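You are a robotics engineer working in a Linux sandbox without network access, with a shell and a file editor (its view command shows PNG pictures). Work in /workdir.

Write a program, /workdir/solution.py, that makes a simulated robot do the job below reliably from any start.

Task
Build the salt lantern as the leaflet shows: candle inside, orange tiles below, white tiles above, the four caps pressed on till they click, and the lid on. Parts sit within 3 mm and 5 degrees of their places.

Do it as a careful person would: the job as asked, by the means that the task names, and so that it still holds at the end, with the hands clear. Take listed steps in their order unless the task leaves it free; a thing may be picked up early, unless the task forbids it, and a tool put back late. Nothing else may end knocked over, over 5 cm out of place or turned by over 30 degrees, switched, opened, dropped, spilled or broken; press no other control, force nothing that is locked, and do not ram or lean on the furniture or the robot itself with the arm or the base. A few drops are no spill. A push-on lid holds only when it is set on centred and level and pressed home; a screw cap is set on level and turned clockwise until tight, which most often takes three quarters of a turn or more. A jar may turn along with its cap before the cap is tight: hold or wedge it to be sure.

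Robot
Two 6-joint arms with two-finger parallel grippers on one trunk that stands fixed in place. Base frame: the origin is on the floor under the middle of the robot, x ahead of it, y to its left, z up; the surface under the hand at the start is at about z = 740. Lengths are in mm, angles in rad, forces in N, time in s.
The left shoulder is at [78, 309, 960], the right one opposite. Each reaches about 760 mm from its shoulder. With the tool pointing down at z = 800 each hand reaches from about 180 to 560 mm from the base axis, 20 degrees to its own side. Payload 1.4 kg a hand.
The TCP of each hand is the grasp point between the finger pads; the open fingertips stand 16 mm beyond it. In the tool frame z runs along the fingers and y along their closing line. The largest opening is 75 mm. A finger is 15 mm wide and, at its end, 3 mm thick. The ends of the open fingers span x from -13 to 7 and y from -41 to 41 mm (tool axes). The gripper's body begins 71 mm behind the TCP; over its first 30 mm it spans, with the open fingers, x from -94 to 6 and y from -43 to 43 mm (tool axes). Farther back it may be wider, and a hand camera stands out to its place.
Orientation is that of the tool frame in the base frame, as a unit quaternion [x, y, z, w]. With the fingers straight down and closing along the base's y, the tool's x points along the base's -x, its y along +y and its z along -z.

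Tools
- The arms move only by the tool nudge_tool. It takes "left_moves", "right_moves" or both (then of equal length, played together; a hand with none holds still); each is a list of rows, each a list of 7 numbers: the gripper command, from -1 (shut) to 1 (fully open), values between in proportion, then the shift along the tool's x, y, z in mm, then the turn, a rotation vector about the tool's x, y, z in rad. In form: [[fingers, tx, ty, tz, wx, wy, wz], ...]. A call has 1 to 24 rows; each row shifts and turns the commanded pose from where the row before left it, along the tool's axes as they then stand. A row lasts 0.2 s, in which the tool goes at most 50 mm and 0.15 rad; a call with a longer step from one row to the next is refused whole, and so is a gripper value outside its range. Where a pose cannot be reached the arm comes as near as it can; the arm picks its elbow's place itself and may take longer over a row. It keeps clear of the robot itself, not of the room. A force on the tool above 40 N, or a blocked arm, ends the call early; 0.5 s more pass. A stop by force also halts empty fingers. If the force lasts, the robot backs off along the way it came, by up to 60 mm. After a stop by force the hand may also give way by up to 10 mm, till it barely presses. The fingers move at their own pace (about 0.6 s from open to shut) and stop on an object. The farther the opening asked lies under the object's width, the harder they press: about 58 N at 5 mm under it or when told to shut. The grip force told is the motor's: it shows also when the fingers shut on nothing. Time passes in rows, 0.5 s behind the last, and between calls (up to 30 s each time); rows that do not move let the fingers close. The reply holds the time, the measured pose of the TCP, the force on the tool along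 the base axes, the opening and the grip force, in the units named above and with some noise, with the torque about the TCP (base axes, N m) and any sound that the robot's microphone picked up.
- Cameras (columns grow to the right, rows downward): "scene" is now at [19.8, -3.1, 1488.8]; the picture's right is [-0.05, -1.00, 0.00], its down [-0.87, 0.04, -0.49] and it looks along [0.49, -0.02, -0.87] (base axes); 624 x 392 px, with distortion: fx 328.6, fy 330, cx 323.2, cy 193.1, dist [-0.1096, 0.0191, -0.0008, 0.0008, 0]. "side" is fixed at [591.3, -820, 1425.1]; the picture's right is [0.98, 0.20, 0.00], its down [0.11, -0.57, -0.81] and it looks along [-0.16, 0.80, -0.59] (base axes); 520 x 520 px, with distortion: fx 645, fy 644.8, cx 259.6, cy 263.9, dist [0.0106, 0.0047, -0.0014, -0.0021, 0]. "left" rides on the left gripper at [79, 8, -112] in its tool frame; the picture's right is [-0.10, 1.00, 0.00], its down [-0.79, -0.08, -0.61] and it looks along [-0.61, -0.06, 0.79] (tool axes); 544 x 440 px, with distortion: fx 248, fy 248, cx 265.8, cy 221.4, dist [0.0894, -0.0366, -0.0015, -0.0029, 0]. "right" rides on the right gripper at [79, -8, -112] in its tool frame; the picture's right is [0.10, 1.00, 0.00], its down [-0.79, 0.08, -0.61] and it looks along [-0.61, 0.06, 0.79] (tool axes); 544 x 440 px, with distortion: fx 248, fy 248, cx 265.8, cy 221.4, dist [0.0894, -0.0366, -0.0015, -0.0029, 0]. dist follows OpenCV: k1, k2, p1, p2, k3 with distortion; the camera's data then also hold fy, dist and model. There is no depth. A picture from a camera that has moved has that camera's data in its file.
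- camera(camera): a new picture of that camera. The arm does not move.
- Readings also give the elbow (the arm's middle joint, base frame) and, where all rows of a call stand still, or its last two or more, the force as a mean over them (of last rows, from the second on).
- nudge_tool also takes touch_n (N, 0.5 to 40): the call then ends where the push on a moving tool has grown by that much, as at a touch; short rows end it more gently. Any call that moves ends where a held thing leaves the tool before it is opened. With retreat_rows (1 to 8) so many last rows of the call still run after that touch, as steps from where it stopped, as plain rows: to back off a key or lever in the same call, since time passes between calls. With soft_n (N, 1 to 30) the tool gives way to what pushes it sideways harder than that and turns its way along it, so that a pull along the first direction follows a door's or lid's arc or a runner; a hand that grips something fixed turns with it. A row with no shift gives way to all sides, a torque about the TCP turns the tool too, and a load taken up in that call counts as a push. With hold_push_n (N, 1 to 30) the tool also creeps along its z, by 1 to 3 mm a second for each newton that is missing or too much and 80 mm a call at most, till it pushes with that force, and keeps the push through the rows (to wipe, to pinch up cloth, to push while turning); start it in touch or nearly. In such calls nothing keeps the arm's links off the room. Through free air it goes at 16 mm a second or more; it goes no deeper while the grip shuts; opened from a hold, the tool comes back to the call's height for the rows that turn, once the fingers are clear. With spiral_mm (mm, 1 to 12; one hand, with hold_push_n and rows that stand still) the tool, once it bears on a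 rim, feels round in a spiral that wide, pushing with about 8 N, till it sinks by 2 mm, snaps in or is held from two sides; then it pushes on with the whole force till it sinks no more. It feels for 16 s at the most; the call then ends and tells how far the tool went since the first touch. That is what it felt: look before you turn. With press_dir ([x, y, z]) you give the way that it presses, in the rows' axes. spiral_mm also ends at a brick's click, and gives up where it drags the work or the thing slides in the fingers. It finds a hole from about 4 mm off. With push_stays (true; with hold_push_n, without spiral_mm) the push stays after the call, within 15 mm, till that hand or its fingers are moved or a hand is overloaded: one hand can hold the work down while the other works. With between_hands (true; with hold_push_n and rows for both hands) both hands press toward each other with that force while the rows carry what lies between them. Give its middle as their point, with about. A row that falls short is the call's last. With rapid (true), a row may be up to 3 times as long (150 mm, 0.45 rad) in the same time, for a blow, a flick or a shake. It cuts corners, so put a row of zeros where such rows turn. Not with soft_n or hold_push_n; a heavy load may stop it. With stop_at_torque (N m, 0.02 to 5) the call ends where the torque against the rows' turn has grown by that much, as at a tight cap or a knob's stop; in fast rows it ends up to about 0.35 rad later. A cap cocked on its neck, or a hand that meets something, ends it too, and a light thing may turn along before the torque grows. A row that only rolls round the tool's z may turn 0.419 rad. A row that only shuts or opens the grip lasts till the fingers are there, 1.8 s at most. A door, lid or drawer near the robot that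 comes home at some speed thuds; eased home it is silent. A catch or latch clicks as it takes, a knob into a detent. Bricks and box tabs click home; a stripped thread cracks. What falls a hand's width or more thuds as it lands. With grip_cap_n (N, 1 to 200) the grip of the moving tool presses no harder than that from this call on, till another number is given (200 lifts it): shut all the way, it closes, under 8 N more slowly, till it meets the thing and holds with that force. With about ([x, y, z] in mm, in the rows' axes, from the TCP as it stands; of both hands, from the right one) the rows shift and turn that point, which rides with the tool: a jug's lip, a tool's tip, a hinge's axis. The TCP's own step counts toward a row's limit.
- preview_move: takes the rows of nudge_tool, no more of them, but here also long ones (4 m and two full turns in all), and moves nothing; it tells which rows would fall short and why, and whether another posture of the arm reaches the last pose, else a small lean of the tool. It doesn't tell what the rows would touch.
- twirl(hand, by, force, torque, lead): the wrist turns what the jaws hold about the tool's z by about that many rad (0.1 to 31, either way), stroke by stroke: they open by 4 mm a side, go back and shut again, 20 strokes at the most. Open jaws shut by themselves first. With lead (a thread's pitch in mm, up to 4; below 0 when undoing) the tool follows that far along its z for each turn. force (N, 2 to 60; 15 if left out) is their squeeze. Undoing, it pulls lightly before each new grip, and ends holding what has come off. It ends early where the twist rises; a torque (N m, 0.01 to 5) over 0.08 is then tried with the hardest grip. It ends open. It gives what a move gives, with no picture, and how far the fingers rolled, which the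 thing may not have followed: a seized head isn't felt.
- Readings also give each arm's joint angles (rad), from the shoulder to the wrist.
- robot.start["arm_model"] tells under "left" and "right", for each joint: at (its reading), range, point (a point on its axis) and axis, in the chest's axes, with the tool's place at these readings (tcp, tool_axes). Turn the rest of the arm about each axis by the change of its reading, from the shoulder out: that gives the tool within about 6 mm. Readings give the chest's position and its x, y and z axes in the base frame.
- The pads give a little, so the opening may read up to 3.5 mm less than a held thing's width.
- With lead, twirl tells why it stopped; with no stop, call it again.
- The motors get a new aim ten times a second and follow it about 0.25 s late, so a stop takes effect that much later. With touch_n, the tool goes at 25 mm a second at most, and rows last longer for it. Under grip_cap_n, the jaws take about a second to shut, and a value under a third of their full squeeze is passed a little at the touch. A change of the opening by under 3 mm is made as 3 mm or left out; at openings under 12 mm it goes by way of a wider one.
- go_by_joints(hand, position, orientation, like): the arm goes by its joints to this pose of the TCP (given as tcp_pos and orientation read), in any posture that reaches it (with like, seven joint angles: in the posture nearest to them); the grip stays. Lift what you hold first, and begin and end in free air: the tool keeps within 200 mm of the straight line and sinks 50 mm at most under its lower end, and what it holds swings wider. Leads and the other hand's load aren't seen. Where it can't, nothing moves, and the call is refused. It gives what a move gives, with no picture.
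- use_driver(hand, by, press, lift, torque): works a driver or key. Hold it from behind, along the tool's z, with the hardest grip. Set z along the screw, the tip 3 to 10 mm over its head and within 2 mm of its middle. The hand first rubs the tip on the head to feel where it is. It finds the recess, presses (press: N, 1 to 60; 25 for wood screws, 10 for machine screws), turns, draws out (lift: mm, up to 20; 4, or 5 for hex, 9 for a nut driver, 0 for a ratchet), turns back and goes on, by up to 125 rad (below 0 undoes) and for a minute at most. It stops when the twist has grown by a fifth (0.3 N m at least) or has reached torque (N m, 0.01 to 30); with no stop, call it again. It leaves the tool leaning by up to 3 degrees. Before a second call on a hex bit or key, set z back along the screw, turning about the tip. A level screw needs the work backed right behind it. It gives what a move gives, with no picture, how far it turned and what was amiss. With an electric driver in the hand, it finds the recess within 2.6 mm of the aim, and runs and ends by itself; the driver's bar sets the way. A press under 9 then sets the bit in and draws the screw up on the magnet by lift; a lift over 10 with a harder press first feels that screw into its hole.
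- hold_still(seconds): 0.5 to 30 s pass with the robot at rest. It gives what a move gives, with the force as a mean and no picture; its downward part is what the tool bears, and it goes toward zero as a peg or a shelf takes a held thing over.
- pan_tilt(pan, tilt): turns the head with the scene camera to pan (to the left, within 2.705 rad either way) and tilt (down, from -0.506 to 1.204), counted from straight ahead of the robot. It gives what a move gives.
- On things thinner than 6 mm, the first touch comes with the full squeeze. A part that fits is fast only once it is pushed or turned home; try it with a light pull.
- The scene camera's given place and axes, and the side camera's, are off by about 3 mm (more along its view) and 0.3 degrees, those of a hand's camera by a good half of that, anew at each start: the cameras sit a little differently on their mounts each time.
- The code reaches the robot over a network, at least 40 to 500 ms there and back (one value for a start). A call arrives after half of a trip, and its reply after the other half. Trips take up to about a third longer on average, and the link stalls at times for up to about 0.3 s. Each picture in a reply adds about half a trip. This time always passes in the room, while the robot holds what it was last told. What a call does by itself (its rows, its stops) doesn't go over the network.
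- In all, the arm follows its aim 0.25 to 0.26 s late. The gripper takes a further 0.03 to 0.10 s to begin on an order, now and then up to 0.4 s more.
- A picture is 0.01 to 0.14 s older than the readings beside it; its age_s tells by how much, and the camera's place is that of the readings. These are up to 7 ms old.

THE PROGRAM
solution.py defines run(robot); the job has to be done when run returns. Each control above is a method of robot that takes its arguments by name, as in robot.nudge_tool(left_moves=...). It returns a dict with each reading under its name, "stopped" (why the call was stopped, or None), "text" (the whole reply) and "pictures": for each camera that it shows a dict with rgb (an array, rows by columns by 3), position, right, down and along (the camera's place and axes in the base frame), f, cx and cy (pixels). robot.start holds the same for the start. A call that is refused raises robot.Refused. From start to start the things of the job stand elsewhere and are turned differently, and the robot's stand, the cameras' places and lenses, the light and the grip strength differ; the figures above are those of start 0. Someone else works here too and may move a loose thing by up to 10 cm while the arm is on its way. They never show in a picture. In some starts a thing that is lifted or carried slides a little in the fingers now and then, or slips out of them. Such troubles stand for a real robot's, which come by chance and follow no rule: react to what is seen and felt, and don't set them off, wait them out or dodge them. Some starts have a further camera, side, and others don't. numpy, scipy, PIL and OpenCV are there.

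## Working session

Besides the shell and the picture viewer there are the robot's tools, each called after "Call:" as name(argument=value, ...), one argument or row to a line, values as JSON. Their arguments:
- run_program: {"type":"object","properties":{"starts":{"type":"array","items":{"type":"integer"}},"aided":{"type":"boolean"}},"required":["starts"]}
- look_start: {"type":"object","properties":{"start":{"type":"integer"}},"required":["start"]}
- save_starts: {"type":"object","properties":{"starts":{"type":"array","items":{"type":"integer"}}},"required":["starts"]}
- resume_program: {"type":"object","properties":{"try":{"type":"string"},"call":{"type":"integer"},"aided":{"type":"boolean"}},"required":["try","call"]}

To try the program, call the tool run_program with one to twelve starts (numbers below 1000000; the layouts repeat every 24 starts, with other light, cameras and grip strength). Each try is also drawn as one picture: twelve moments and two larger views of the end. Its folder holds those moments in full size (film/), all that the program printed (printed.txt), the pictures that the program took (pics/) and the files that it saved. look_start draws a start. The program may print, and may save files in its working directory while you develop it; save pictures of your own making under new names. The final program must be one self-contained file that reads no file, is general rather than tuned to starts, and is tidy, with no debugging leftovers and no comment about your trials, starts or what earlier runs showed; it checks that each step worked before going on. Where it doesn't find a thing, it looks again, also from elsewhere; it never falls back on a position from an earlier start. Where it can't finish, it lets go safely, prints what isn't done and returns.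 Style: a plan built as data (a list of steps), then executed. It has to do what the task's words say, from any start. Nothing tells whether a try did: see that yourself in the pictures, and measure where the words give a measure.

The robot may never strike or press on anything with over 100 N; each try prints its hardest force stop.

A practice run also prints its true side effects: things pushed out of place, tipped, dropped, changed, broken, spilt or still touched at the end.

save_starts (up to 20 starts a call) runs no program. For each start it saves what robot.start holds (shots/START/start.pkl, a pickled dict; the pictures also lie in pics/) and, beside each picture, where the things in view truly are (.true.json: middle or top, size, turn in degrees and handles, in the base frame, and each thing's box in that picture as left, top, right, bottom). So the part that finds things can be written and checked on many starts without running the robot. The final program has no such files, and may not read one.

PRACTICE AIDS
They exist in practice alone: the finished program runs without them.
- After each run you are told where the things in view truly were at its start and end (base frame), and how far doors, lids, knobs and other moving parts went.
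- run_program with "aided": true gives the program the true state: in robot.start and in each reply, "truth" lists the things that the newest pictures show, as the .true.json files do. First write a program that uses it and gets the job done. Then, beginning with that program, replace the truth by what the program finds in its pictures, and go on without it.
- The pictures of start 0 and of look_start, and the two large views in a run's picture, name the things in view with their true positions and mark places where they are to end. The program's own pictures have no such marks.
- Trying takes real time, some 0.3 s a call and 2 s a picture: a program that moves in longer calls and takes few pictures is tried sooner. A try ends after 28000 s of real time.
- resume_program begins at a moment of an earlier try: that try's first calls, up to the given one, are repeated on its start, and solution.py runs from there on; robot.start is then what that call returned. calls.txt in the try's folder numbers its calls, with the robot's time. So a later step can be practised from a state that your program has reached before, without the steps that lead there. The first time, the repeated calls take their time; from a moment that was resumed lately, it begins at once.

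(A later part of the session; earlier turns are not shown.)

```bash
cd /workdir && cat src/f_survey.py src/g_plan.py
```

```text
# ---------------------------------------------------------------- surveying the table

WORK_AREA = (140, 740, -640, 520)
LEAFLET, LEAFLET_LEAN = (210, 297), turn(Y, 28 * DEG)      # half its width, and its height
ON_TABLE = spread(4, 4, 0.1, 0.03, 0.03, 3)
STANDING = {
    "rack": Pattern("rack", (115, 85), 0, 25, np.pi),
    "base": Pattern("base", (70, 70), 0, BASE_TOP, np.pi / 2),
    "frame": Pattern("frame", (63, 63), STAND_HEIGHT, 25, np.pi / 2, shift(z=STAND_HEIGHT), hole=30),
    "holder": Pattern("holder", (65, 65), 0, 29, np.pi / 2),
    "lid": Pattern("lid", (35, 35), 4, 7, np.pi / 2),
    "candle": Pattern("candle", (19,), 0, 43, 0),
    "cap": Pattern("cap", (9,), 0, 12, 0),
}
LEAST_SCORE = {"rack": 0.25, "base": 0.45, "frame": 0.35, "holder": 0.25, "lid": 0.6, "candle": 0.6, "cap": 0.75}
WANTED = {"cap": 4}
SURVEY_POSES = {
    "left": [(300, 190, 985, -25, 5), (370, 170, 975, 0, 25), (400, 110, 985, -75, 25)],
    "right": [(300, -190, 985, 20, 5), (370, -260, 940, 0, 25), (400, -140, 975, 75, 25)],
}


def hand_at(x, y, z, heading, tilt):
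    return shift(x, y, z) @ pointing(heading * DEG, tilt * DEG)


def unexplained(world, view):
    """Mask of the pixels that no known thing accounts for."""
    free, to_camera = view.clear.copy(), inverse(world.camera(view))
    for thing in world.things:
        for corners in thing.shape.bulk:
            points = apply(to_camera @ world.pose(thing), box_points(*corners, 30))
            if (points[:, 2] > 20).sum() > 3:
                view.cover(points[points[:, 2] > 20], 1, free)
    return free


def is_taken(world, pose, pattern):
    """Whether a pose lies within something known."""
    probe = np.array([[0, 0, 3, 0.7 * min(pattern.half)]])
    known = [Obstacle(world.pose(thing), thing.shape.bulk) for thing in world.things if not thing.hand]
    return bool(known) and gaps(pose[None], probe, known).min() < 0


def contents(world, fixture):
    """Adds what stands in the slots of the holder or the rack, or under the frame."""
    if fixture.kind == "holder":
        return [world.add("post", spot(35 * a, 35 * b, 13, np.pi * (a > 0)),
                          spread(0.4, 0.4, 0.1, 0.2, 0.2, 1), fixture) for a, b in CORNERS]
    if fixture.kind == "frame":
        return [world.add("stand", shift(z=-STAND_HEIGHT), spread(1, 1, 0.1, 0.1, 0.1, 1), fixture)]
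    if fixture.kind == "rack":
        return [world.add("white tile", spot(x, y, 11), spread(0.5, 0.4, 0.1, 0.5, 0.1, 0.5), fixture)
                for x in (-60, 60) for y in (-60, -20, 20, 60)]
    return []


def discover(world, view, pattern, area=WORK_AREA):
    """Looks in a picture for one more thing of a pattern, and adds it to the world."""
    for score, pose in find_pattern(view, world.camera(view), unexplained(world, view), pattern, area):
        if score < LEAST_SCORE[pattern.kind]:
            break
        if is_taken(world, pose, pattern):
            continue
        thing = world.add(pattern.kind, pose, ON_TABLE)
        group = [thing] + contents(world, thing)
        trial = world.trial_fit(view, group)
        if trial and trial.share > 0.72 and trial.good[0] > 0.6 * trial.seen[0]:
            world.keep_fit(trial)
            return thing
        for member in group:
            world.forget(member)
    return None


def discover_missing(world, view, kinds=tuple(STANDING)):
    for kind in kinds:
        while len(world.of_kind(kind)) < WANTED.get(kind, 1) and discover(world, view, STANDING[kind]):
            pass


def sort_tiles(world, view):
    """Tells the four orange tiles from the four white ones."""
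    tiles, to_camera = world.of_kind("white tile") + world.of_kind("orange tile"), inverse(world.camera(view))
    line = [(x, 0, z) for x in np.linspace(-36, 36, 9) for z in (45, 50)]
    tiles.sort(key=lambda tile: np.median(view.pick(
        view.tones[..., 1], view.project(apply(to_camera @ world.pose(tile), line)))))
    for index, tile in enumerate(tiles):
        tile.kind = "orange tile" if index < 4 else "white tile"
        tile.shape = SHAPES[tile.kind]


def find_leaflet(world, view):
    """The pose of the middle of the leaflet's foot."""
    solid = (1 - 2 * view.colour("mat")) * unexplained(world, view)
    rim = np.array([(0, y, 0, 0, 0, -1) for y in np.linspace(-190, 190, 14)]
                   + [(0, s * LEAFLET[0], z, 0, s, 0) for s in (1, -1) for z in np.linspace(15, 135, 6)], float)
    best = np.array([670, -50, 0])
    for steps, counts, margin in (((8, 8, 0.04), (16, 40, 5), 9), ((2, 2, 0.008), (5, 5, 5), 4)):
        places = best + np.mgrid[tuple(slice(-n, n + 1) for n in counts)].reshape(3, -1).T * steps
        poses = turn(Z, places[:, 2]) @ LEAFLET_LEAN
        poses[:, :3, 3] = np.c_[places[:, :2], np.full(len(places), TABLE)]
        poses = inverse(world.camera(view)) @ poses
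        score = sum(sign * view.pick(solid, view.project(apply(poses, rim[:, :3] - sign * margin * rim[:, 3:]))).mean(1)
                    for sign in (1, -1))
        best = places[score > score.max() - 0.03].mean(0)
    return spot(best[0], best[1], TABLE, best[2])


def survey_room(world, view):
    """The table, the robot's plate, the wall beside the mat and the leaflet, as obstacles."""
    table = np.moveaxis(np.mgrid[300:900:4, -700:700:4, TABLE:TABLE + 1][..., 0], 0, -1)
    pixels = view.project(apply(inverse(world.camera(view)), table))
    mat = (view.pick(view.colour("mat"), pixels) > 0.5) * view.pick(view.clear, pixels)
    wall = table[0, mat.sum(0) > 15, 1].max(initial=470) + 30
    return {name: Obstacle(pose, np.array([corners], float), name) for name, pose, corners in (
        ("table", np.eye(4), ((100, -1200, TABLE - 100), (1200, 1200, TABLE))),
        ("plate", np.eye(4), ROBOT_PLATE),
        ("body", np.eye(4), ((-100, -370, 900), (120, 370, 1500))),
        ("wall", np.eye(4), ((-200, wall, 0), (1200, wall + 300, 2000))),
        ("leaflet", find_leaflet(world, view) @ LEAFLET_LEAN, box(40, LEAFLET[0] + 6, 0, LEAFLET[1] + 6, 36)))}


def survey(rig):
    """Finds the parts with the head's camera, and lets each arm learn its errors from them."""
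    world = rig.world
    for side in SIDES:
        above = shift(z=max(0, PARKED[side][2, 3] - rig.command[side][2, 3])) @ rig.command[side]
        rig.sweep(side, [rig.joints_for(side, pose) for pose in (above, PARKED[side])])
    for pan, tilt in ((0, 1.05), (0.15, 1.0), (-0.15, 1.1)):
        rig.note(rig.robot.pan_tilt(pan=pan, tilt=tilt))
        rig.note(rig.robot.hold_still(seconds=0.5))
        view = rig.picture("scene")
        discover_missing(world, view)
        if all(world.of_kind(kind) for kind in ("base", "holder", "rack")):
            break
    else:
        raise Trouble("the base, the posts' holder and the tiles' rack weren't all found")
    sort_tiles(world, view)
    rig.room = survey_room(world, view)
    rig.palette.study(rig, view)
    for side, poses in SURVEY_POSES.items():
        placed = 0
        for pose in poses * 2:
            rig.travel(side, hand_at(*pose))
            view = rig.look(side, fingers=True)
            placed += view.placed
            if view.placed:
                discover_missing(world, view)
                rig.palette.study(rig, view)
            if placed == len(poses):
                break
        if not placed:
            raise Trouble(f"the {side} hand's camera didn't make out the parts")
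        rig.park(side)


# ---------------------------------------------------------------- choosing grasps

NO_WAY = 1000.0
APPROACH = 45.0                 # a hand comes down on a part from this far above
HOVER = 25.0                    # a part travels to this far above its seat's mouth
TILTS = range(-30, 70, 5)
LYING_TILTS = (*range(-100, -40, 10), 60, 65, 70, *range(80, 140, 10))


def spins(count, of=None):
    """The first turns about z of so many that make a full turn."""
    return turn(Z, np.arange(count) * 2 * np.pi / (of or count))


def flips(height):
    """A part as it is, and upside down."""
    return np.array([np.eye(4), shift(z=height) @ turn(X, np.pi)])


@dataclass(eq=False)
class Grip:
    """A family of grasps: the pads meet at each of the pinches, with the tool at each of the tilts."""
    pinches: tuple
    tilts: tuple
    pad: tuple                  # the point of the tool that comes to lie at the pinch
    width: float
    opening: float
    floor: float = -np.inf      # the fingertips stay above this height
    axes: tuple = (np.eye(4),)  # all this counts in each of these frames of the part

    def frames(self):
        """The pads' frames in the part's axes."""
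        tips = np.array([(x, 0, z) for z, near, far, _ in FINGER[:3] for x in (near, far)]) - self.pad
        frames = [shift(*pinch) @ pointing(0, tilt * DEG) for pinch in self.pinches for tilt in self.tilts]
        return [axes @ shift(z=max(0, self.floor - apply(frame, tips)[:, 2].min())) @ frame
                for axes in self.axes for frame in frames]


class Handling:
    """How one kind of part is held and set down.

    alike are the turns after which it looks the same, and ups its axes that may point up on
    the table. It sinks by entry from the first touch of its seat, under a push of peck, and
    may slide the last of that, up to fall, by itself.
    """

    def __init__(self, grips, alike, ups, entry, fall=0.0, peck=1.5):
        self.alike, self.ups = alike.reshape(-1, 4, 4), np.array(ups, float)
        self.entry, self.fall, self.peck = entry, fall, peck
        self.grips = np.array([grip for grip in grips for _ in grip.frames()])
        self.grasps = self.alike[:, None] @ np.array([frame @ shift(*-np.array(grip.pad))
                                                      for grip in grips for frame in grip.frames()])


UP, ENDWAYS, SIDEWAYS = (0, 0, 1), (1, 0, 0), (0, 1, 0)
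TILE_GRIPS = [
    Grip([(x, 0, z) for x in (-10, 0, 10) for z in (45, 38)], TILTS, (0, 0, 11), 7.4, 22),
    Grip([(x, 0, 0) for x in (-20, 0, 20)], range(-30, 50, 5), (-2, 0, 13), 52, 68, -2.4,
         [shift(z=TILE_HEIGHT / 2) @ turn(X, np.pi / 2)]),
]
TILE_ALIKE = flips(TILE_HEIGHT)[:, None] @ spins(2)
HANDLING = {
    "candle": Handling([Grip([(0, 0, 30)], TILTS, (0, 0, 10), 38, 64),
                        Grip([(0, 0, 28)], LYING_TILTS, (0, 0, 10), 38, 64)], spins(24), (UP, ENDWAYS), 8, peck=5),
    "post": Handling([Grip([(0, 0, z) for z in (80, 92, 104)], TILTS, (-3, 0, 6), 21.7, 42, axes=spins(4)),
                      Grip([(0, 0, z) for z in (25, 60, 85, 104)], LYING_TILTS, (-2, 0, 9), 21.7, 42, axes=spins(4))],
                     spins(1), (UP, ENDWAYS, SIDEWAYS, (-1, 0, 0), (0, -1, 0)), 12),
    "orange tile": Handling(TILE_GRIPS, TILE_ALIKE, (UP, ENDWAYS, SIDEWAYS), 105, 72),
    "white tile": Handling(TILE_GRIPS, TILE_ALIKE, (UP, ENDWAYS, SIDEWAYS), 53, 24),
    "frame": Handling([Grip([(0, 46.5, 5), (0, -46.5, 5)], TILTS, (2, 0, 13), 33, 55, 1.5)],
                      flips(FRAME_HEIGHT)[:, None] @ spins(4), (UP,), 21),
    "cap": Handling([Grip([(0, 0, 3)], TILTS, (4, 0, 15), 18, 36, 2),
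                     Grip([(0, 0, 7.8)], LYING_TILTS, (2, 0, 11), 18, 36)], spins(24), (UP, ENDWAYS), 10),
    "lid": Handling([Grip([(0, 0, 24)], TILTS, (2, 0, 12), 20, 45, 11, spins(6, of=24))], spins(4), (UP,), 6, peck=3),
}


@dataclass
class Move:
    """One part's way to one place."""
    cost: float
    thing: Thing
    target: np.ndarray
    side: str
    grip: Grip
    grasp: np.ndarray           # the tool's pose in the part's axes
    alike: np.ndarray           # the turn of the part's axes under which that holds


def mismatch(kind, pose, other):
    """How far apart two poses of a part put its corners, but for turns that leave it the same."""
    corners = box_points(SHAPES[kind].low, SHAPES[kind].high, 1000)
    return np.linalg.norm(apply(pose @ HANDLING[kind].alike, corners) - apply(other, corners), axis=2).max(1).min()


def on_table(kind, pose):
    """The pose in which a part rests on the table that is nearest to a given one."""
    shape, handling = SHAPES[kind], HANDLING[kind]
    variants = pose @ handling.alike
    variant, up = np.unravel_index((variants[:, 2, :3] @ handling.ups.T).argmax(), (len(variants), len(handling.ups)))
    rest = variants[variant].copy()
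    rest[:3, :3] = Rotation.align_vectors(UP, rest[:3, :3] @ handling.ups[up])[0].as_matrix() @ rest[:3, :3]
    rest = shift(*apply(pose, shape.centre) - apply(rest, shape.centre)) @ rest
    return shift(z=TABLE - apply(rest, shape.skin)[:, 2].min()) @ rest


def table_places(kind, obstacles, count=8):
    """Poses for a part on some free spots of the table: each of its stances, turned every way."""
    shape = SHAPES[kind]
    spots = np.array([shift(x, y, TABLE + 5) for x in range(240, 540, 20) for y in range(-460, 400, 20)])
    room = gaps(spots, np.zeros((1, 4)), [o for o in obstacles if o.owner != "table"], 150).min(1)
    room -= np.linalg.norm(shape.high - shape.low) / 2 + 15 + 0.05 * abs(spots[:, 0, 3] - 380)
    places = []
    while len(places) < count and room.max() > 0:
        places.append(spots[room.argmax()])
        room[np.linalg.norm(spots[:, :3, 3] - places[-1][:3, 3], axis=1) < 90] = 0
    turned = []
    stances = [to_pose(np.r_[0, 0, 0, np.cross(up, UP) * np.pi / 2]) for up in HANDLING[kind].ups]
    for pose in (spins(12)[:, None] @ np.array(stances)).reshape(-1, 4, 4):
        pose = shift(*-apply(pose, shape.centre)) @ pose
        if all(abs(pose @ HANDLING[kind].alike - known).max((1, 2)).min() > 0.01 for known in turned):
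            turned.append(pose)
    return np.array([on_table(kind, place @ pose) for place in places for pose in turned]).reshape(-1, 4, 4)


def backed_off(tools, distance):
    """Tool poses, drawn back as nearly upward as open fingers can be from a part between them."""
    closing = tools[..., :3, 1]
    away = UP - closing * closing[..., 2:]
    backed = tools.copy()
    backed[..., :3, 3] += distance * away / (np.linalg.norm(away, axis=-1, keepdims=True) + 1e-9)
    return backed


def hand_gaps(side, opening, tools, obstacles):
    """Gaps between the hand and each obstacle, beyond the least that can be allowed."""
    spheres = hand_spheres(side, round(opening))
    tips = spheres[:, 2] > -5
    return np.minimum(gaps(tools, spheres[tips], obstacles, 20) - 0.5, gaps(tools, spheres[~tips], obstacles, 24) - 4)


def falls(side, grip, tools, obstacles, most):
    """How far above its seat a part has to be let go, for the fingers to stay clear."""
    fall = np.zeros(len(tools))
    tight = np.full(len(tools), most > 0)
    while tight.any():
        raised = tools[tight]
        raised[:, 2, 3] += fall[tight]
        tight[tight] = np.min([hand_gaps(side, width, raised, obstacles).min(1)
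                               for width in (grip.width, grip.opening)], 0) < 1.5
        fall[tight] += 3
        tight &= fall < most
    return fall


def rate_tools(rig, side, grip, tools, fixed, passing=(), rise=APPROACH, fall=0.0):
    """The cost of gripping at each tool pose, and what each passing obstacle adds while it is there."""
    room = np.minimum(rig.leeway(side, tools), rig.leeway(side, shift(z=rise) @ tools))
    tilt, roll = np.arctan2(-tools[:, 2, 0], -tools[:, 2, 2]), tools[:, 2, 1]
    usable = (room > 0.09) & (abs(tilt - 0.35) < 0.95) & (abs(roll) < 0.8)
    cost = np.where(usable, ((0.4 - room).clip(0) / 0.15) ** 2 + ((tilt - 0.5) / 0.5) ** 2 + (roll / 0.2) ** 2, NO_WAY)
    crowding = np.zeros((len(tools), len(passing)))
    for chunk in np.array_split(np.flatnonzero(usable), usable.sum() // 200 + 1):
        lifted = tools[chunk]
        height = falls(side, grip, lifted, fixed, fall)
        lifted[:, 2, 3] += height
        gap = np.min([hand_gaps(side, grip.opening, backed_off(lifted, distance), [*fixed, *passing])
                      for distance in (0, APPROACH / 2, APPROACH)], 0)
        penalty = np.where(gap > 0, ((14 - gap).clip(0) / 8) ** 2, NO_WAY)
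        cost[chunk] += penalty[:, :len(fixed)].sum(1) + (height / 20) ** 2
        crowding[chunk] = penalty[:, len(fixed):]
    return cost, crowding


def rate_grasps(rig, kind, poses, fixed, passing=(), seats=False):
    """Costs and crowding, as rate_tools gives them, by pose, look-alike turn, side and grasp."""
    handling, shape = HANDLING[kind], SHAPES[kind]
    tools = np.reshape(poses, (-1, 1, 1, 4, 4)) @ handling.grasps
    cost = np.zeros(tools.shape[:2] + (len(SIDES), tools.shape[2]))
    crowding = np.zeros(cost.shape + (len(passing),))
    way = (handling.entry + HOVER, handling.fall) if seats else (APPROACH, 0)
    for (index, side), grip in itertools.product(enumerate(SIDES), set(handling.grips)):
        own = handling.grips == grip
        rates = rate_tools(rig, side, grip, tools[:, :, own].reshape(-1, 4, 4), fixed, passing, *way)
        clear = hand_gaps(side, grip.opening, handling.grasps[0, own], [Obstacle(np.eye(4), shape.bulk)])[:, 0] > 0
        size = cost.shape[:2] + (own.sum(),)
        cost[:, :, index, own] = rates[0].reshape(size) + NO_WAY * ~clear + rig.unease * rig.world.rng.random(own.sum())
        crowding[:, :, index, own] = rates[1].reshape(size + (len(passing),))
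    return cost, crowding


def best_move(thing, target, take, put):
    """The cheapest move, given the costs of the grasps at both its ends."""
    handling, total = HANDLING[thing.kind], take.min(0) + put.min(0)
    side, grasp = np.unravel_index(total.argmin(), total.shape)
    taken, set_down = take[:, side, grasp].argmin(), put[:, side, grasp].argmin()
    return Move(total.min(), thing, target, list(SIDES)[side], handling.grips[grasp], handling.grasps[set_down, grasp],
                handling.alike[taken] @ inverse(handling.alike[set_down]))


def direct_move(rig, parts, seats, base, first):
    """The opening move, with one of the first parts, of the best order in which parts can go to seats."""
    kind, fixed, count = parts[0].kind, rig.standing(without=parts), len(parts)
    poses = [rig.world.pose(part) for part in parts] + [base @ seat for seat in seats]
    passing = [Obstacle(pose, SHAPES[kind].bulk) for pose in poses]
    cost, crowding = (np.concatenate(pair) for pair in zip(rate_grasps(rig, kind, poses[:count], fixed, passing),
                                                           rate_grasps(rig, kind, poses[count:], fixed, passing, True)))

    @functools.cache
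    def best(present):
        waiting = [index for index in range(count) if present[index]]
        empty = [index for index in range(count, len(poses)) if not present[index]]
        choice = NO_WAY * min(len(waiting), len(empty)), None
        for source, target in itertools.product(waiting, empty):
            others = np.array(present) * (np.arange(len(poses)) != source)
            move = best_move(parts[source], seats[target - count], *(cost[end] + crowding[end] @ others
                                                                     for end in (source, target)))
            if move.cost < NO_WAY and (len(waiting) < count or move.thing in first):
                after = tuple(there != (index in (source, target)) for index, there in enumerate(present))
                choice = min(choice, (move.cost + best(after)[0], move), key=lambda pair: pair[0])
        return choice

    return best((True,) * count + (False,) * len(seats))[1]


def detour(rig, thing, seats, later=()):
    """The first move of a part's best way to one of the seats (poses) by way of the table.

    later are obstacles that will be there by the time the part goes on from the table.
    """
    kind, now = thing.kind, rig.standing(without=[thing])
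    places = table_places(kind, now + list(later))
    at_places = rate_grasps(rig, kind, places, now + list(later))[0]
    with_grasp = at_places.min(1) + 4
    to_go = at_seats = rate_grasps(rig, kind, seats, now, seats=True)[0].min((0, 1))
    for _ in range(3):
        from_place = (with_grasp + to_go).min((1, 2))
        to_go = np.minimum(at_seats, (with_grasp + from_place[:, None, None]).min(0, initial=NO_WAY))
    take = rate_grasps(rig, kind, rig.world.pose(thing), now)[0][0]
    moves = [best_move(thing, place, take, put + rest) for place, put, rest in zip(places, at_places, from_place)]
    return min((move for move in moves if move.cost < NO_WAY), key=lambda move: move.cost, default=None)
```

```bash
cd /workdir && cat src/h_find.py src/i_hand.py
```

```text
# ---------------------------------------------------------------- seeking what is missing

ANYHOW = spread(1.5, 1.5, 1.5, 2.5, 2.5, 2.5)
SEATED = spread(0.7, 0.7, 0.3, 0.5, 0.5, 1)
RARE = 2e-5                     # a tone with this likelihood hardly ever shows on a colour
SEARCH_SPOTS = [(x, y, TABLE) for x in (210, 400, 590) for y in range(-520, 400, 180)]


class Clue:
    """What one picture tells of a missing part: where its colour shows instead of the expected one."""

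    def __init__(self, rig, view, kind):
        self.world, self.view, self.kind = copy.deepcopy(rig.world), view, kind
        self.camera, self.known = rig.world.camera(view), rig.palette.study(rig, view)
        own = rig.palette.likelihood(view, SHAPES[kind].colour)
        expected = np.max([rig.palette.likelihood(view, name) * cv2.dilate(mask, np.ones((3, 3)))
                           for name, mask in self.known.masks.items()], 0)
        self.evidence = (own - expected - 0.2 * RARE) / (own + expected + RARE) * self.known.within

    def suspects(self):
        """The middles of the largest patches of the part's colour that nothing accounts for."""
        mask = cv2.morphologyEx((self.evidence > 0.6).astype(np.uint8), cv2.MORPH_OPEN, np.ones((3, 3)))
        count, patches = cv2.connectedComponents(mask)
        areas = np.bincount(patches.ravel(), (mask * (self.known.depth / self.view.focal[0]) ** 2).ravel(), count)
        least = 0.25 * np.sort(SHAPES[self.kind].high - SHAPES[self.kind].low)[:2].prod()
        return [np.median(self.known.points[patches == patch], 0) for patch in np.argsort(-areas)[:3] if areas[patch] > min(least, 200)]

    def at(self, points):
        """The evidence at points in the camera's axes; none where they are hidden."""
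        pixels = self.view.project(points)
        return self.view.pick(self.evidence, pixels) * (np.linalg.norm(points, axis=-1) < self.view.pick(self.known.depth, pixels) + 3)

    def support(self, poses):
        """The evidence summed over the part's outline, for each pose."""
        points, areas = SHAPES[self.kind].faces
        poses = inverse(self.camera) @ poses
        points, areas = apply(poses, points), areas @ poses[:, :3, :3].swapaxes(1, 2)
        shown = (-(points * areas).sum(2)).clip(0) / np.linalg.norm(points, axis=2) ** 3
        return (self.at(points) * shown).sum(1) * np.linalg.norm(poses[:, :3, 3], axis=1).mean() ** 2

    def votes(self, pose, sigmas):
        thing = self.world.add(self.kind, pose, sigmas)
        trial = self.world.trial_fit(self.view, [thing])
        self.world.forget(thing)
        return (trial.ayes, trial.noes + 0.03 * trial.surprise ** 2) if trial else (0, 0)


def guess_poses(clues, kind, point, rng):
    """Poses near a point in which a part would best cover the patches of its colour."""
    shape = SHAPES[kind]
    radius = np.linalg.norm(shape.high - shape.low) / 2

    def support(poses):
        poses[:, 2, 3] += (TABLE - apply(poses, shape.faces[0])[..., 2].min(1)).clip(0)
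        return sum(clue.support(poses) for clue in clues)

    def placed(rotations, centres):
        poses = np.tile(np.eye(4), (len(centres), 1, 1))
        poses[:, :3, :3], poses[:, :3, 3] = rotations.as_matrix(), centres
        return poses @ shift(*-shape.centre)

    cloud = point + rng.uniform((-70, -70, -20), (70, 70, 90), (60000, 3))
    glow = sum(clue.at(apply(inverse(clue.camera), cloud)) for clue in clues)
    cloud = cloud[np.argsort(-glow)[:int(radius * 4)]]
    centres = cloud[rng.integers(len(cloud), size=4000)] + rng.normal(size=(4000, 3)) * radius / 5
    poses = placed(Rotation.random(len(centres), rng), centres)
    poses[:300] = [on_table(kind, pose) for pose in poses[:300]]
    for size, kept in zip(np.geomspace(0.25 * radius, 0.4, 16), np.geomspace(80, 12, 16).astype(int)):
        poses = poses[np.argsort(-support(poses))[:kept]]
        steps = rng.normal(size=(kept, 20, 6)) * size * (np.arange(20) > 0)[:, None] * (rng.random((kept, 20, 6)) < 0.6)
        steps = steps.reshape(-1, 6)
        tries = np.repeat(poses, 20, 0) @ placed(Rotation.from_rotvec(steps[:, 3:] * 1.5 / radius), shape.centre + steps[:, :3])
        poses = tries[support(tries).reshape(kept, 20).argmax(1) + 20 * np.arange(kept)]
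    poses = (poses[:, None, None] @ flips(shape.bulk[0, 1, 2])[:, None] @ spins(4)).reshape(-1, 4, 4)
    resting = np.array([on_table(kind, pose) for pose in poses])
    guesses, scores = [], np.r_[1.05 * support(resting), support(poses)]
    for index in np.argsort(-scores):
        pose = np.r_[resting, poses][index]
        if not guesses or scores[index] > 0.8 * scores.max() and all(mismatch(kind, pose, known[0]) > 4 for known in guesses):
            guesses.append((pose, ON_TABLE / 2 if index < len(resting) else ANYHOW))
    return guesses[:14]


def vantage_points(rig, point, distances, count):
    """Sides and tool poses from which the hands' cameras see a point well, in different directions."""
    world, choices = rig.world, []
    tools = np.array([shift(*point) @ pointing(heading * DEG, tilt * DEG) @ shift(-20, 0, -distance)
                      for heading in range(-120, 121, 30) for tilt in range(-30, 60, 15) for distance in distances])
    scene = [(thing.shape, world.pose(thing)) for thing in world.things]
    around = point + box_points((-15, -15, 6), (15, 15, 16), 30)
    for side in SIDES:
        usable = rig.leeway(side, tools) > 0.2
        for tool in tools[usable][gaps(tools[usable], hand_spheres(side, FULL_OPENING), rig.standing()).min(1) > 25]:
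            camera = tool @ world.mount(side)
            sights = apply(inverse(camera), around)
            hidden = (depth_in(scene, camera, sights) < np.linalg.norm(sights, axis=1)).mean()
            away = camera[:3, 3] - point
            choices.append([2 * hidden + np.linalg.norm(away) / 200 + 0.3 * world.rng.random(), side, tool,
                            away / np.linalg.norm(away)])
    chosen = []
    while choices and len(chosen) < count:
        choices.sort(key=lambda choice: -choice[0])
        _, side, tool, direction = choices.pop()
        chosen.append((side, tool))
        for choice in choices:
            choice[0] += 3 * np.exp((choice[3] @ direction - 1) / 0.2)
    return sorted(chosen, key=lambda choice: choice[0])


def clues_from_near(rig, kind, point, distances, count):
    """Looks at a point with the hands' cameras, from those vantage points that the arms get to."""
    for side, tool in vantage_points(rig, point, distances, count):
        try:
            rig.park(other_side(side))
            rig.opening[side] = FULL_OPENING
            rig.travel(side, tool)
        except Trouble:
            continue
        yield Clue(rig, rig.look(side), kind)


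def examine(rig, kind, point, seats):
    """Looks at a place from close by. If a missing part is there, adds it to the world and returns it."""
    rig.room["unknown"] = Obstacle(shift(*point), np.array([box(40, 40, -20, 45)]))
    try:
        clues = list(clues_from_near(rig, kind, point, (110, 150, 200), 3))
    finally:
        del rig.room["unknown"]
    return identify(rig.world, clues, kind, point, seats) if clues else None


def votes_of(clues, pose, sigmas):
    """How many of a part's edges the pictures bear out, and how many they don't."""
    return np.sum([clue.votes(pose, sigmas) for clue in clues], 0)


def seated_pose(clues, base, seats):
    """The pose, its errors and the seat, if the clues clearly show the part in one of the seats."""
    for seat in seats:
        if sum(clue.support((base @ seat)[None]) for clue in clues) > 0:
            ayes, noes = votes_of(clues, base @ seat, SEATED)
            if ayes > 3 * noes + 1:
                return base @ seat, SEATED, seat
    return None


def loose_pose(clues, kind, point, rng):
    """The pose near a point that the colours and edges bear out best, if any, and its errors."""
    guesses, best, most = guess_poses(clues, kind, point, rng), None, 1.0
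    supports = sum(clue.support(np.array([pose for pose, _ in guesses])) for clue in clues)
    for (pose, sigmas), support in zip(guesses, supports):
        if support > max(0, 0.6 * supports.max()):
            ayes, noes = votes_of(clues, pose, sigmas)
            merit = ayes - noes + 3 * len(clues) * (support / supports.max() - 1)
            if merit > most and ayes > 1.3 * noes:
                best, most = (pose, sigmas, None), merit
    return best


def identify(world, clues, kind, point, seats):
    """Adds a part to the world in the pose that some clues show, and returns it."""
    found = seated_pose(clues, world.base_pose(), seats) or loose_pose(clues, kind, point, world.rng)
    if not found:
        return None
    pose, sigmas, seat = found
    if kind == "post":          # only its grooves tell which way it is turned
        ayes, noes = np.transpose([votes_of(clues, pose @ spin, sigmas) for spin in spins(4)])
        quarter = (ayes / (ayes + noes + 1)).argmax()
        pose, seat = pose @ spins(4)[quarter], None if quarter else seat
    thing = world.add(kind, pose, sigmas)
    world.fit(clues[-1].view, [thing])
    thing.seat, thing.sought = seat, True
    thing.astray = seat is None and not (lean_of(pose) < 0.01 and pose[2, 3] < TABLE + 1)
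    return thing


def seek(rig, kind, seats):
    """Finds a missing part: with the head's camera first, then with the hands', spot by spot."""
    last = rig.world.last_seen.get(kind, (400, 0, TABLE))
    spots = sorted(SEARCH_SPOTS, key=lambda place: np.hypot(place[0] - last[0], place[1] - last[1]))

    def clues():
        for side in SIDES:
            rig.park(side)
        yield Clue(rig, rig.look("scene"), kind)
        for place in [(last[0], last[1], TABLE + 30)] + spots:
            yield from clues_from_near(rig, kind, np.array(place, float), (200, 250), 1)

    for _ in range(2):
        examined = []
        for clue in clues():
            for point in clue.suspects():
                if all(np.linalg.norm(point - known) > 35 for known in examined):
                    examined.append(point)
                    if examine(rig, kind, point, seats):
                        return
    raise Trouble(f"a {kind} is nowhere to be seen")


# ---------------------------------------------------------------- taking and putting

NUDGED = spread(4, 4, 0.1, 0.05, 0.05, 4)
SLIP = spread(1.2, 0.15, 2.5, 0.3, 2.5, 0.3)
# Where to peck, ahead and aside: a hand's camera is least sure along its own line of sight.
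PECKS = [[(0, 0), (0, 0), (-1.3, 0), (1.3, 0)], [(0, 0), (-2.5, 0), (2.5, 0), (-1, 0.8), (-1, -0.8)],
         [(0, 0), (-4, 0), (4, 0), (1, 0.8), (1, -0.8), (-5.5, 0), (5.5, 0)]]
PUSHES = (6, 11, 15, 19, 23, 27, 32, 37)


class Carry:
    """One move of one part. aim() tells where it is to end; heights are counted from there.

    As a context, it frees the hand when the move goes wrong.
    """

    def __init__(self, rig, move, aim):
        self.rig, self.world, self.aim = rig, rig.world, aim
        self.thing, self.side, self.grip, self.grasp = move.thing, move.side, move.grip, move.grasp
        self.handling, self.lifted = HANDLING[self.thing.kind], False
        self.world.relabel(self.thing, move.alike)

    def __enter__(self):
        return self

    def __exit__(self, kind, *_):
        if kind:
            self.give_up()

    def fail(self, what):
        raise Trouble(f"the {self.thing.kind} {what}")

    def tool_on_part(self, away=0.0):
        return backed_off(self.world.pose(self.thing) @ self.grasp, away)

    def tool_at(self, height, aside=(0, 0)):
        tool = self.aim() @ inverse(self.world.local(self.thing))
        across = tool[:3, 1] * [1, 1, 0]
        return shift(*aside[0] * np.cross(across, UP) + aside[1] * across + (0, 0, height)) @ tool

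    def height(self):
        return self.world.pose(self.thing)[2, 3] - self.aim()[2, 3]

    def pads(self):
        """The frame of the pads in the held part's axes."""
        return inverse(self.world.local(self.thing)) @ shift(*self.grip.pad)

    def sight(self, least=0.45):
        """Makes sure with a new picture that the part lies where the hand expects it."""
        world, thing = self.world, self.thing
        view = self.rig.look(self.side, but=[thing])
        about = inverse(world.pose(thing)) @ shift(*apply(world.pose(thing), thing.shape.centre))
        if world.fit_moved(view, thing, NUDGED, about) is None and thing.seen > 8 and thing.fit < least:
            world.lose(thing)
            self.fail("isn't where it was")

    def check_hold(self, doubt=1.5):
        """Sees anew how the part lies in the fingers, and where all else is; tells whether it slid."""
        world, thing = self.world, self.thing
        view = self.rig.look(self.side)
        if abs(world.arms[self.side].width - self.grip.width + 1) > 3.5:
            self.fail("isn't held properly")
        up = world.pose(thing)[2, :3]
        above_pads = ((thing.shape.skin - self.pads()[:3, 3]) @ up).max()
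        slides = [shift(*-up * slide) for slide in np.arange(0, min(45, above_pads + 12), 5)]
        return world.fit_moved(view, thing, SLIP, self.pads(), slides, doubt)

    def reach(self):
        """Brings the open fingers round the part."""
        rig, side = self.rig, self.side
        rig.park(other_side(side))
        rig.opening[side] = self.grip.opening
        rig.travel(side, self.tool_on_part(APPROACH))
        self.sight()
        rig.glide(side, self.tool_on_part(12), rest=0)
        rig.creep(side, self.tool_on_part(), 3)
        self.sight(0.2)
        if rig.settle(side, self.tool_on_part(), 1.3, self.grip.pad):
            self.sight(0.2)

    def take(self):
        """Grips the part and lifts it clear."""
        rig, world, side, thing = self.rig, self.world, self.side, self.thing
        self.reach()
        rig.grip(side, 0)
        world.take(thing, side, self.grasp @ shift(*self.grip.pad), round_one=thing.kind in ("candle", "cap", "lid"))
        rig.heard = ""
        self.check_hold(doubt=6)
        self.lift()
        world.loosen(thing, spread(0.15, 0.1, 0.15, 0.3, 0.3, 0.3), self.pads())
        self.check_hold()

    def lift(self):
        """Raises the part till it is clear of all that stands round it."""
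        rig, side, skin, self.lifted = self.rig, self.side, self.thing.shape.skin, True
        heights = np.arange(APPROACH, 130, 8)
        room = gaps(np.array([shift(z=up) for up in heights]) @ self.world.pose(self.thing),
                    np.c_[skin, np.zeros(len(skin))], rig.standing(), 4).min(1)
        rig.back_off(side, heights[room.argmax()])

    def insert(self):
        """Pecks gently at the seat's mouth till the part sinks in, and lowers it home."""
        rig, side, entry = self.rig, self.side, self.handling.entry
        for pecks in PECKS:
            rig.travel(side, self.tool_at(entry + HOVER))
            self.check_hold()
            for aside in pecks:
                rig.creep(side, self.tool_at(entry + 4, aside), 4)
                if self.check_hold(doubt=4):
                    break
                rig.settle(side, self.tool_at(entry + 4, aside), 1.2, self.world.local(self.thing)[:3, 3])
                rig.creep(side, self.tool_at(entry - 4.5, aside), 8, force=(0, 0, -self.handling.peck))
                if self.height() < entry - 3.5 and self.sink():
                    return
            rig.creep(side, self.tool_at(entry + 8), 4, calm=False)
            self.world.loosen(self.thing, SLIP / 2, self.pads())
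        self.fail("didn't go in")

    def sink(self):
        """Lowers the part as far as the fingers can follow it; tells whether it went."""
        rig, side, entry = self.rig, self.side, self.handling.entry
        fall = falls(side, self.grip, self.tool_at(0)[None], rig.obstacles(side), self.handling.fall)[0]
        if entry - fall > 20 and self.height() > entry - 9:
            rig.creep(side, self.tool_at(entry - 17), 4)
            if self.height() > entry - 9:
                return False
        for push in (2, 6):
            goal = fall or -push
            rig.creep(side, self.tool_at(goal), int(abs(self.height() - goal) / 6) + 3)
            if self.height() < fall + 2:
                break
        return self.height() < fall + 12

    def press(self, most, click):
        """Presses the part home, harder and harder, up to a force or till it clicks."""
        def clicked():
            return click and re.search("heard.*(snap|click)", self.rig.heard)

        for force in PUSHES:
            if force <= most and not clicked():
                self.rig.creep(self.side, self.tool_at(-1), 4, force=(0, 0, -force))
        self.rig.creep(self.side, self.tool_at(0), 5, force=(0, 0, -2))
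        if click and not clicked():
            self.fail("didn't click")

    def lay(self):
        """Sets the part down on the table."""
        rig, side = self.rig, self.side
        rig.travel(side, self.tool_at(HOVER))
        self.check_hold()
        rig.creep(side, self.tool_at(5), 4)
        self.check_hold(doubt=4)
        rig.creep(side, self.tool_at(-2), 5)
        self.release()
        self.world.put(self.thing, on_table(self.thing.kind, self.world.pose(self.thing)), ON_TABLE / 2)
        self.thing.astray = lean_of(self.aim()) > 0.1
        self.sight()

    def release(self):
        self.rig.grip(self.side, self.grip.opening)
        self.world.let_go(self.thing)
        self.rig.back_off(self.side, APPROACH)

    def lay_anywhere(self):
        """Sets the part down on a free spot, in a stance that the grasp allows."""
        rig, kind, tool = self.rig, self.thing.kind, self.world.tool(self.side)
        places = (table_places(kind, rig.standing())[:, None] @ self.handling.alike).reshape(-1, 4, 4)
        tools = places @ inverse(self.world.local(self.thing))
        cost = rate_tools(rig, self.side, self.grip, tools, rig.standing())[0]
        cost += np.linalg.norm(tools[:, :3, 3] - tool[:3, 3], axis=1) / 100 + 10 * (abs(places[:, 2, 2]) < 0.5)
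        if cost.min(initial=NO_WAY) >= NO_WAY:
            self.fail("can't be set down anywhere")
        self.aim = lambda: places[cost.argmin()]
        self.lay()

    def give_up(self):
        """Sets down what the fingers still hold, or else notes that it is lost, and draws the hand back."""
        rig, world, side, thing = self.rig, self.world, self.side, self.thing
        for _ in range(3):
            with contextlib.suppress(Trouble, rig.robot.Refused):
                if thing.hand and self.lifted and rig.grip(side, 0) > 3:
                    with contextlib.suppress(Trouble):
                        self.lift()
                    self.lay_anywhere()
        if thing.hand:
            world.lose(thing)
            rig.opening[side] = max(self.grip.opening, min(FULL_OPENING, world.arms[side].width + 12))
        with contextlib.suppress(Trouble):
            rig.grip(side, rig.opening[side])
            if world.tool(side)[2, 3] < TABLE + 200:
                rig.back_off(side, APPROACH)
```

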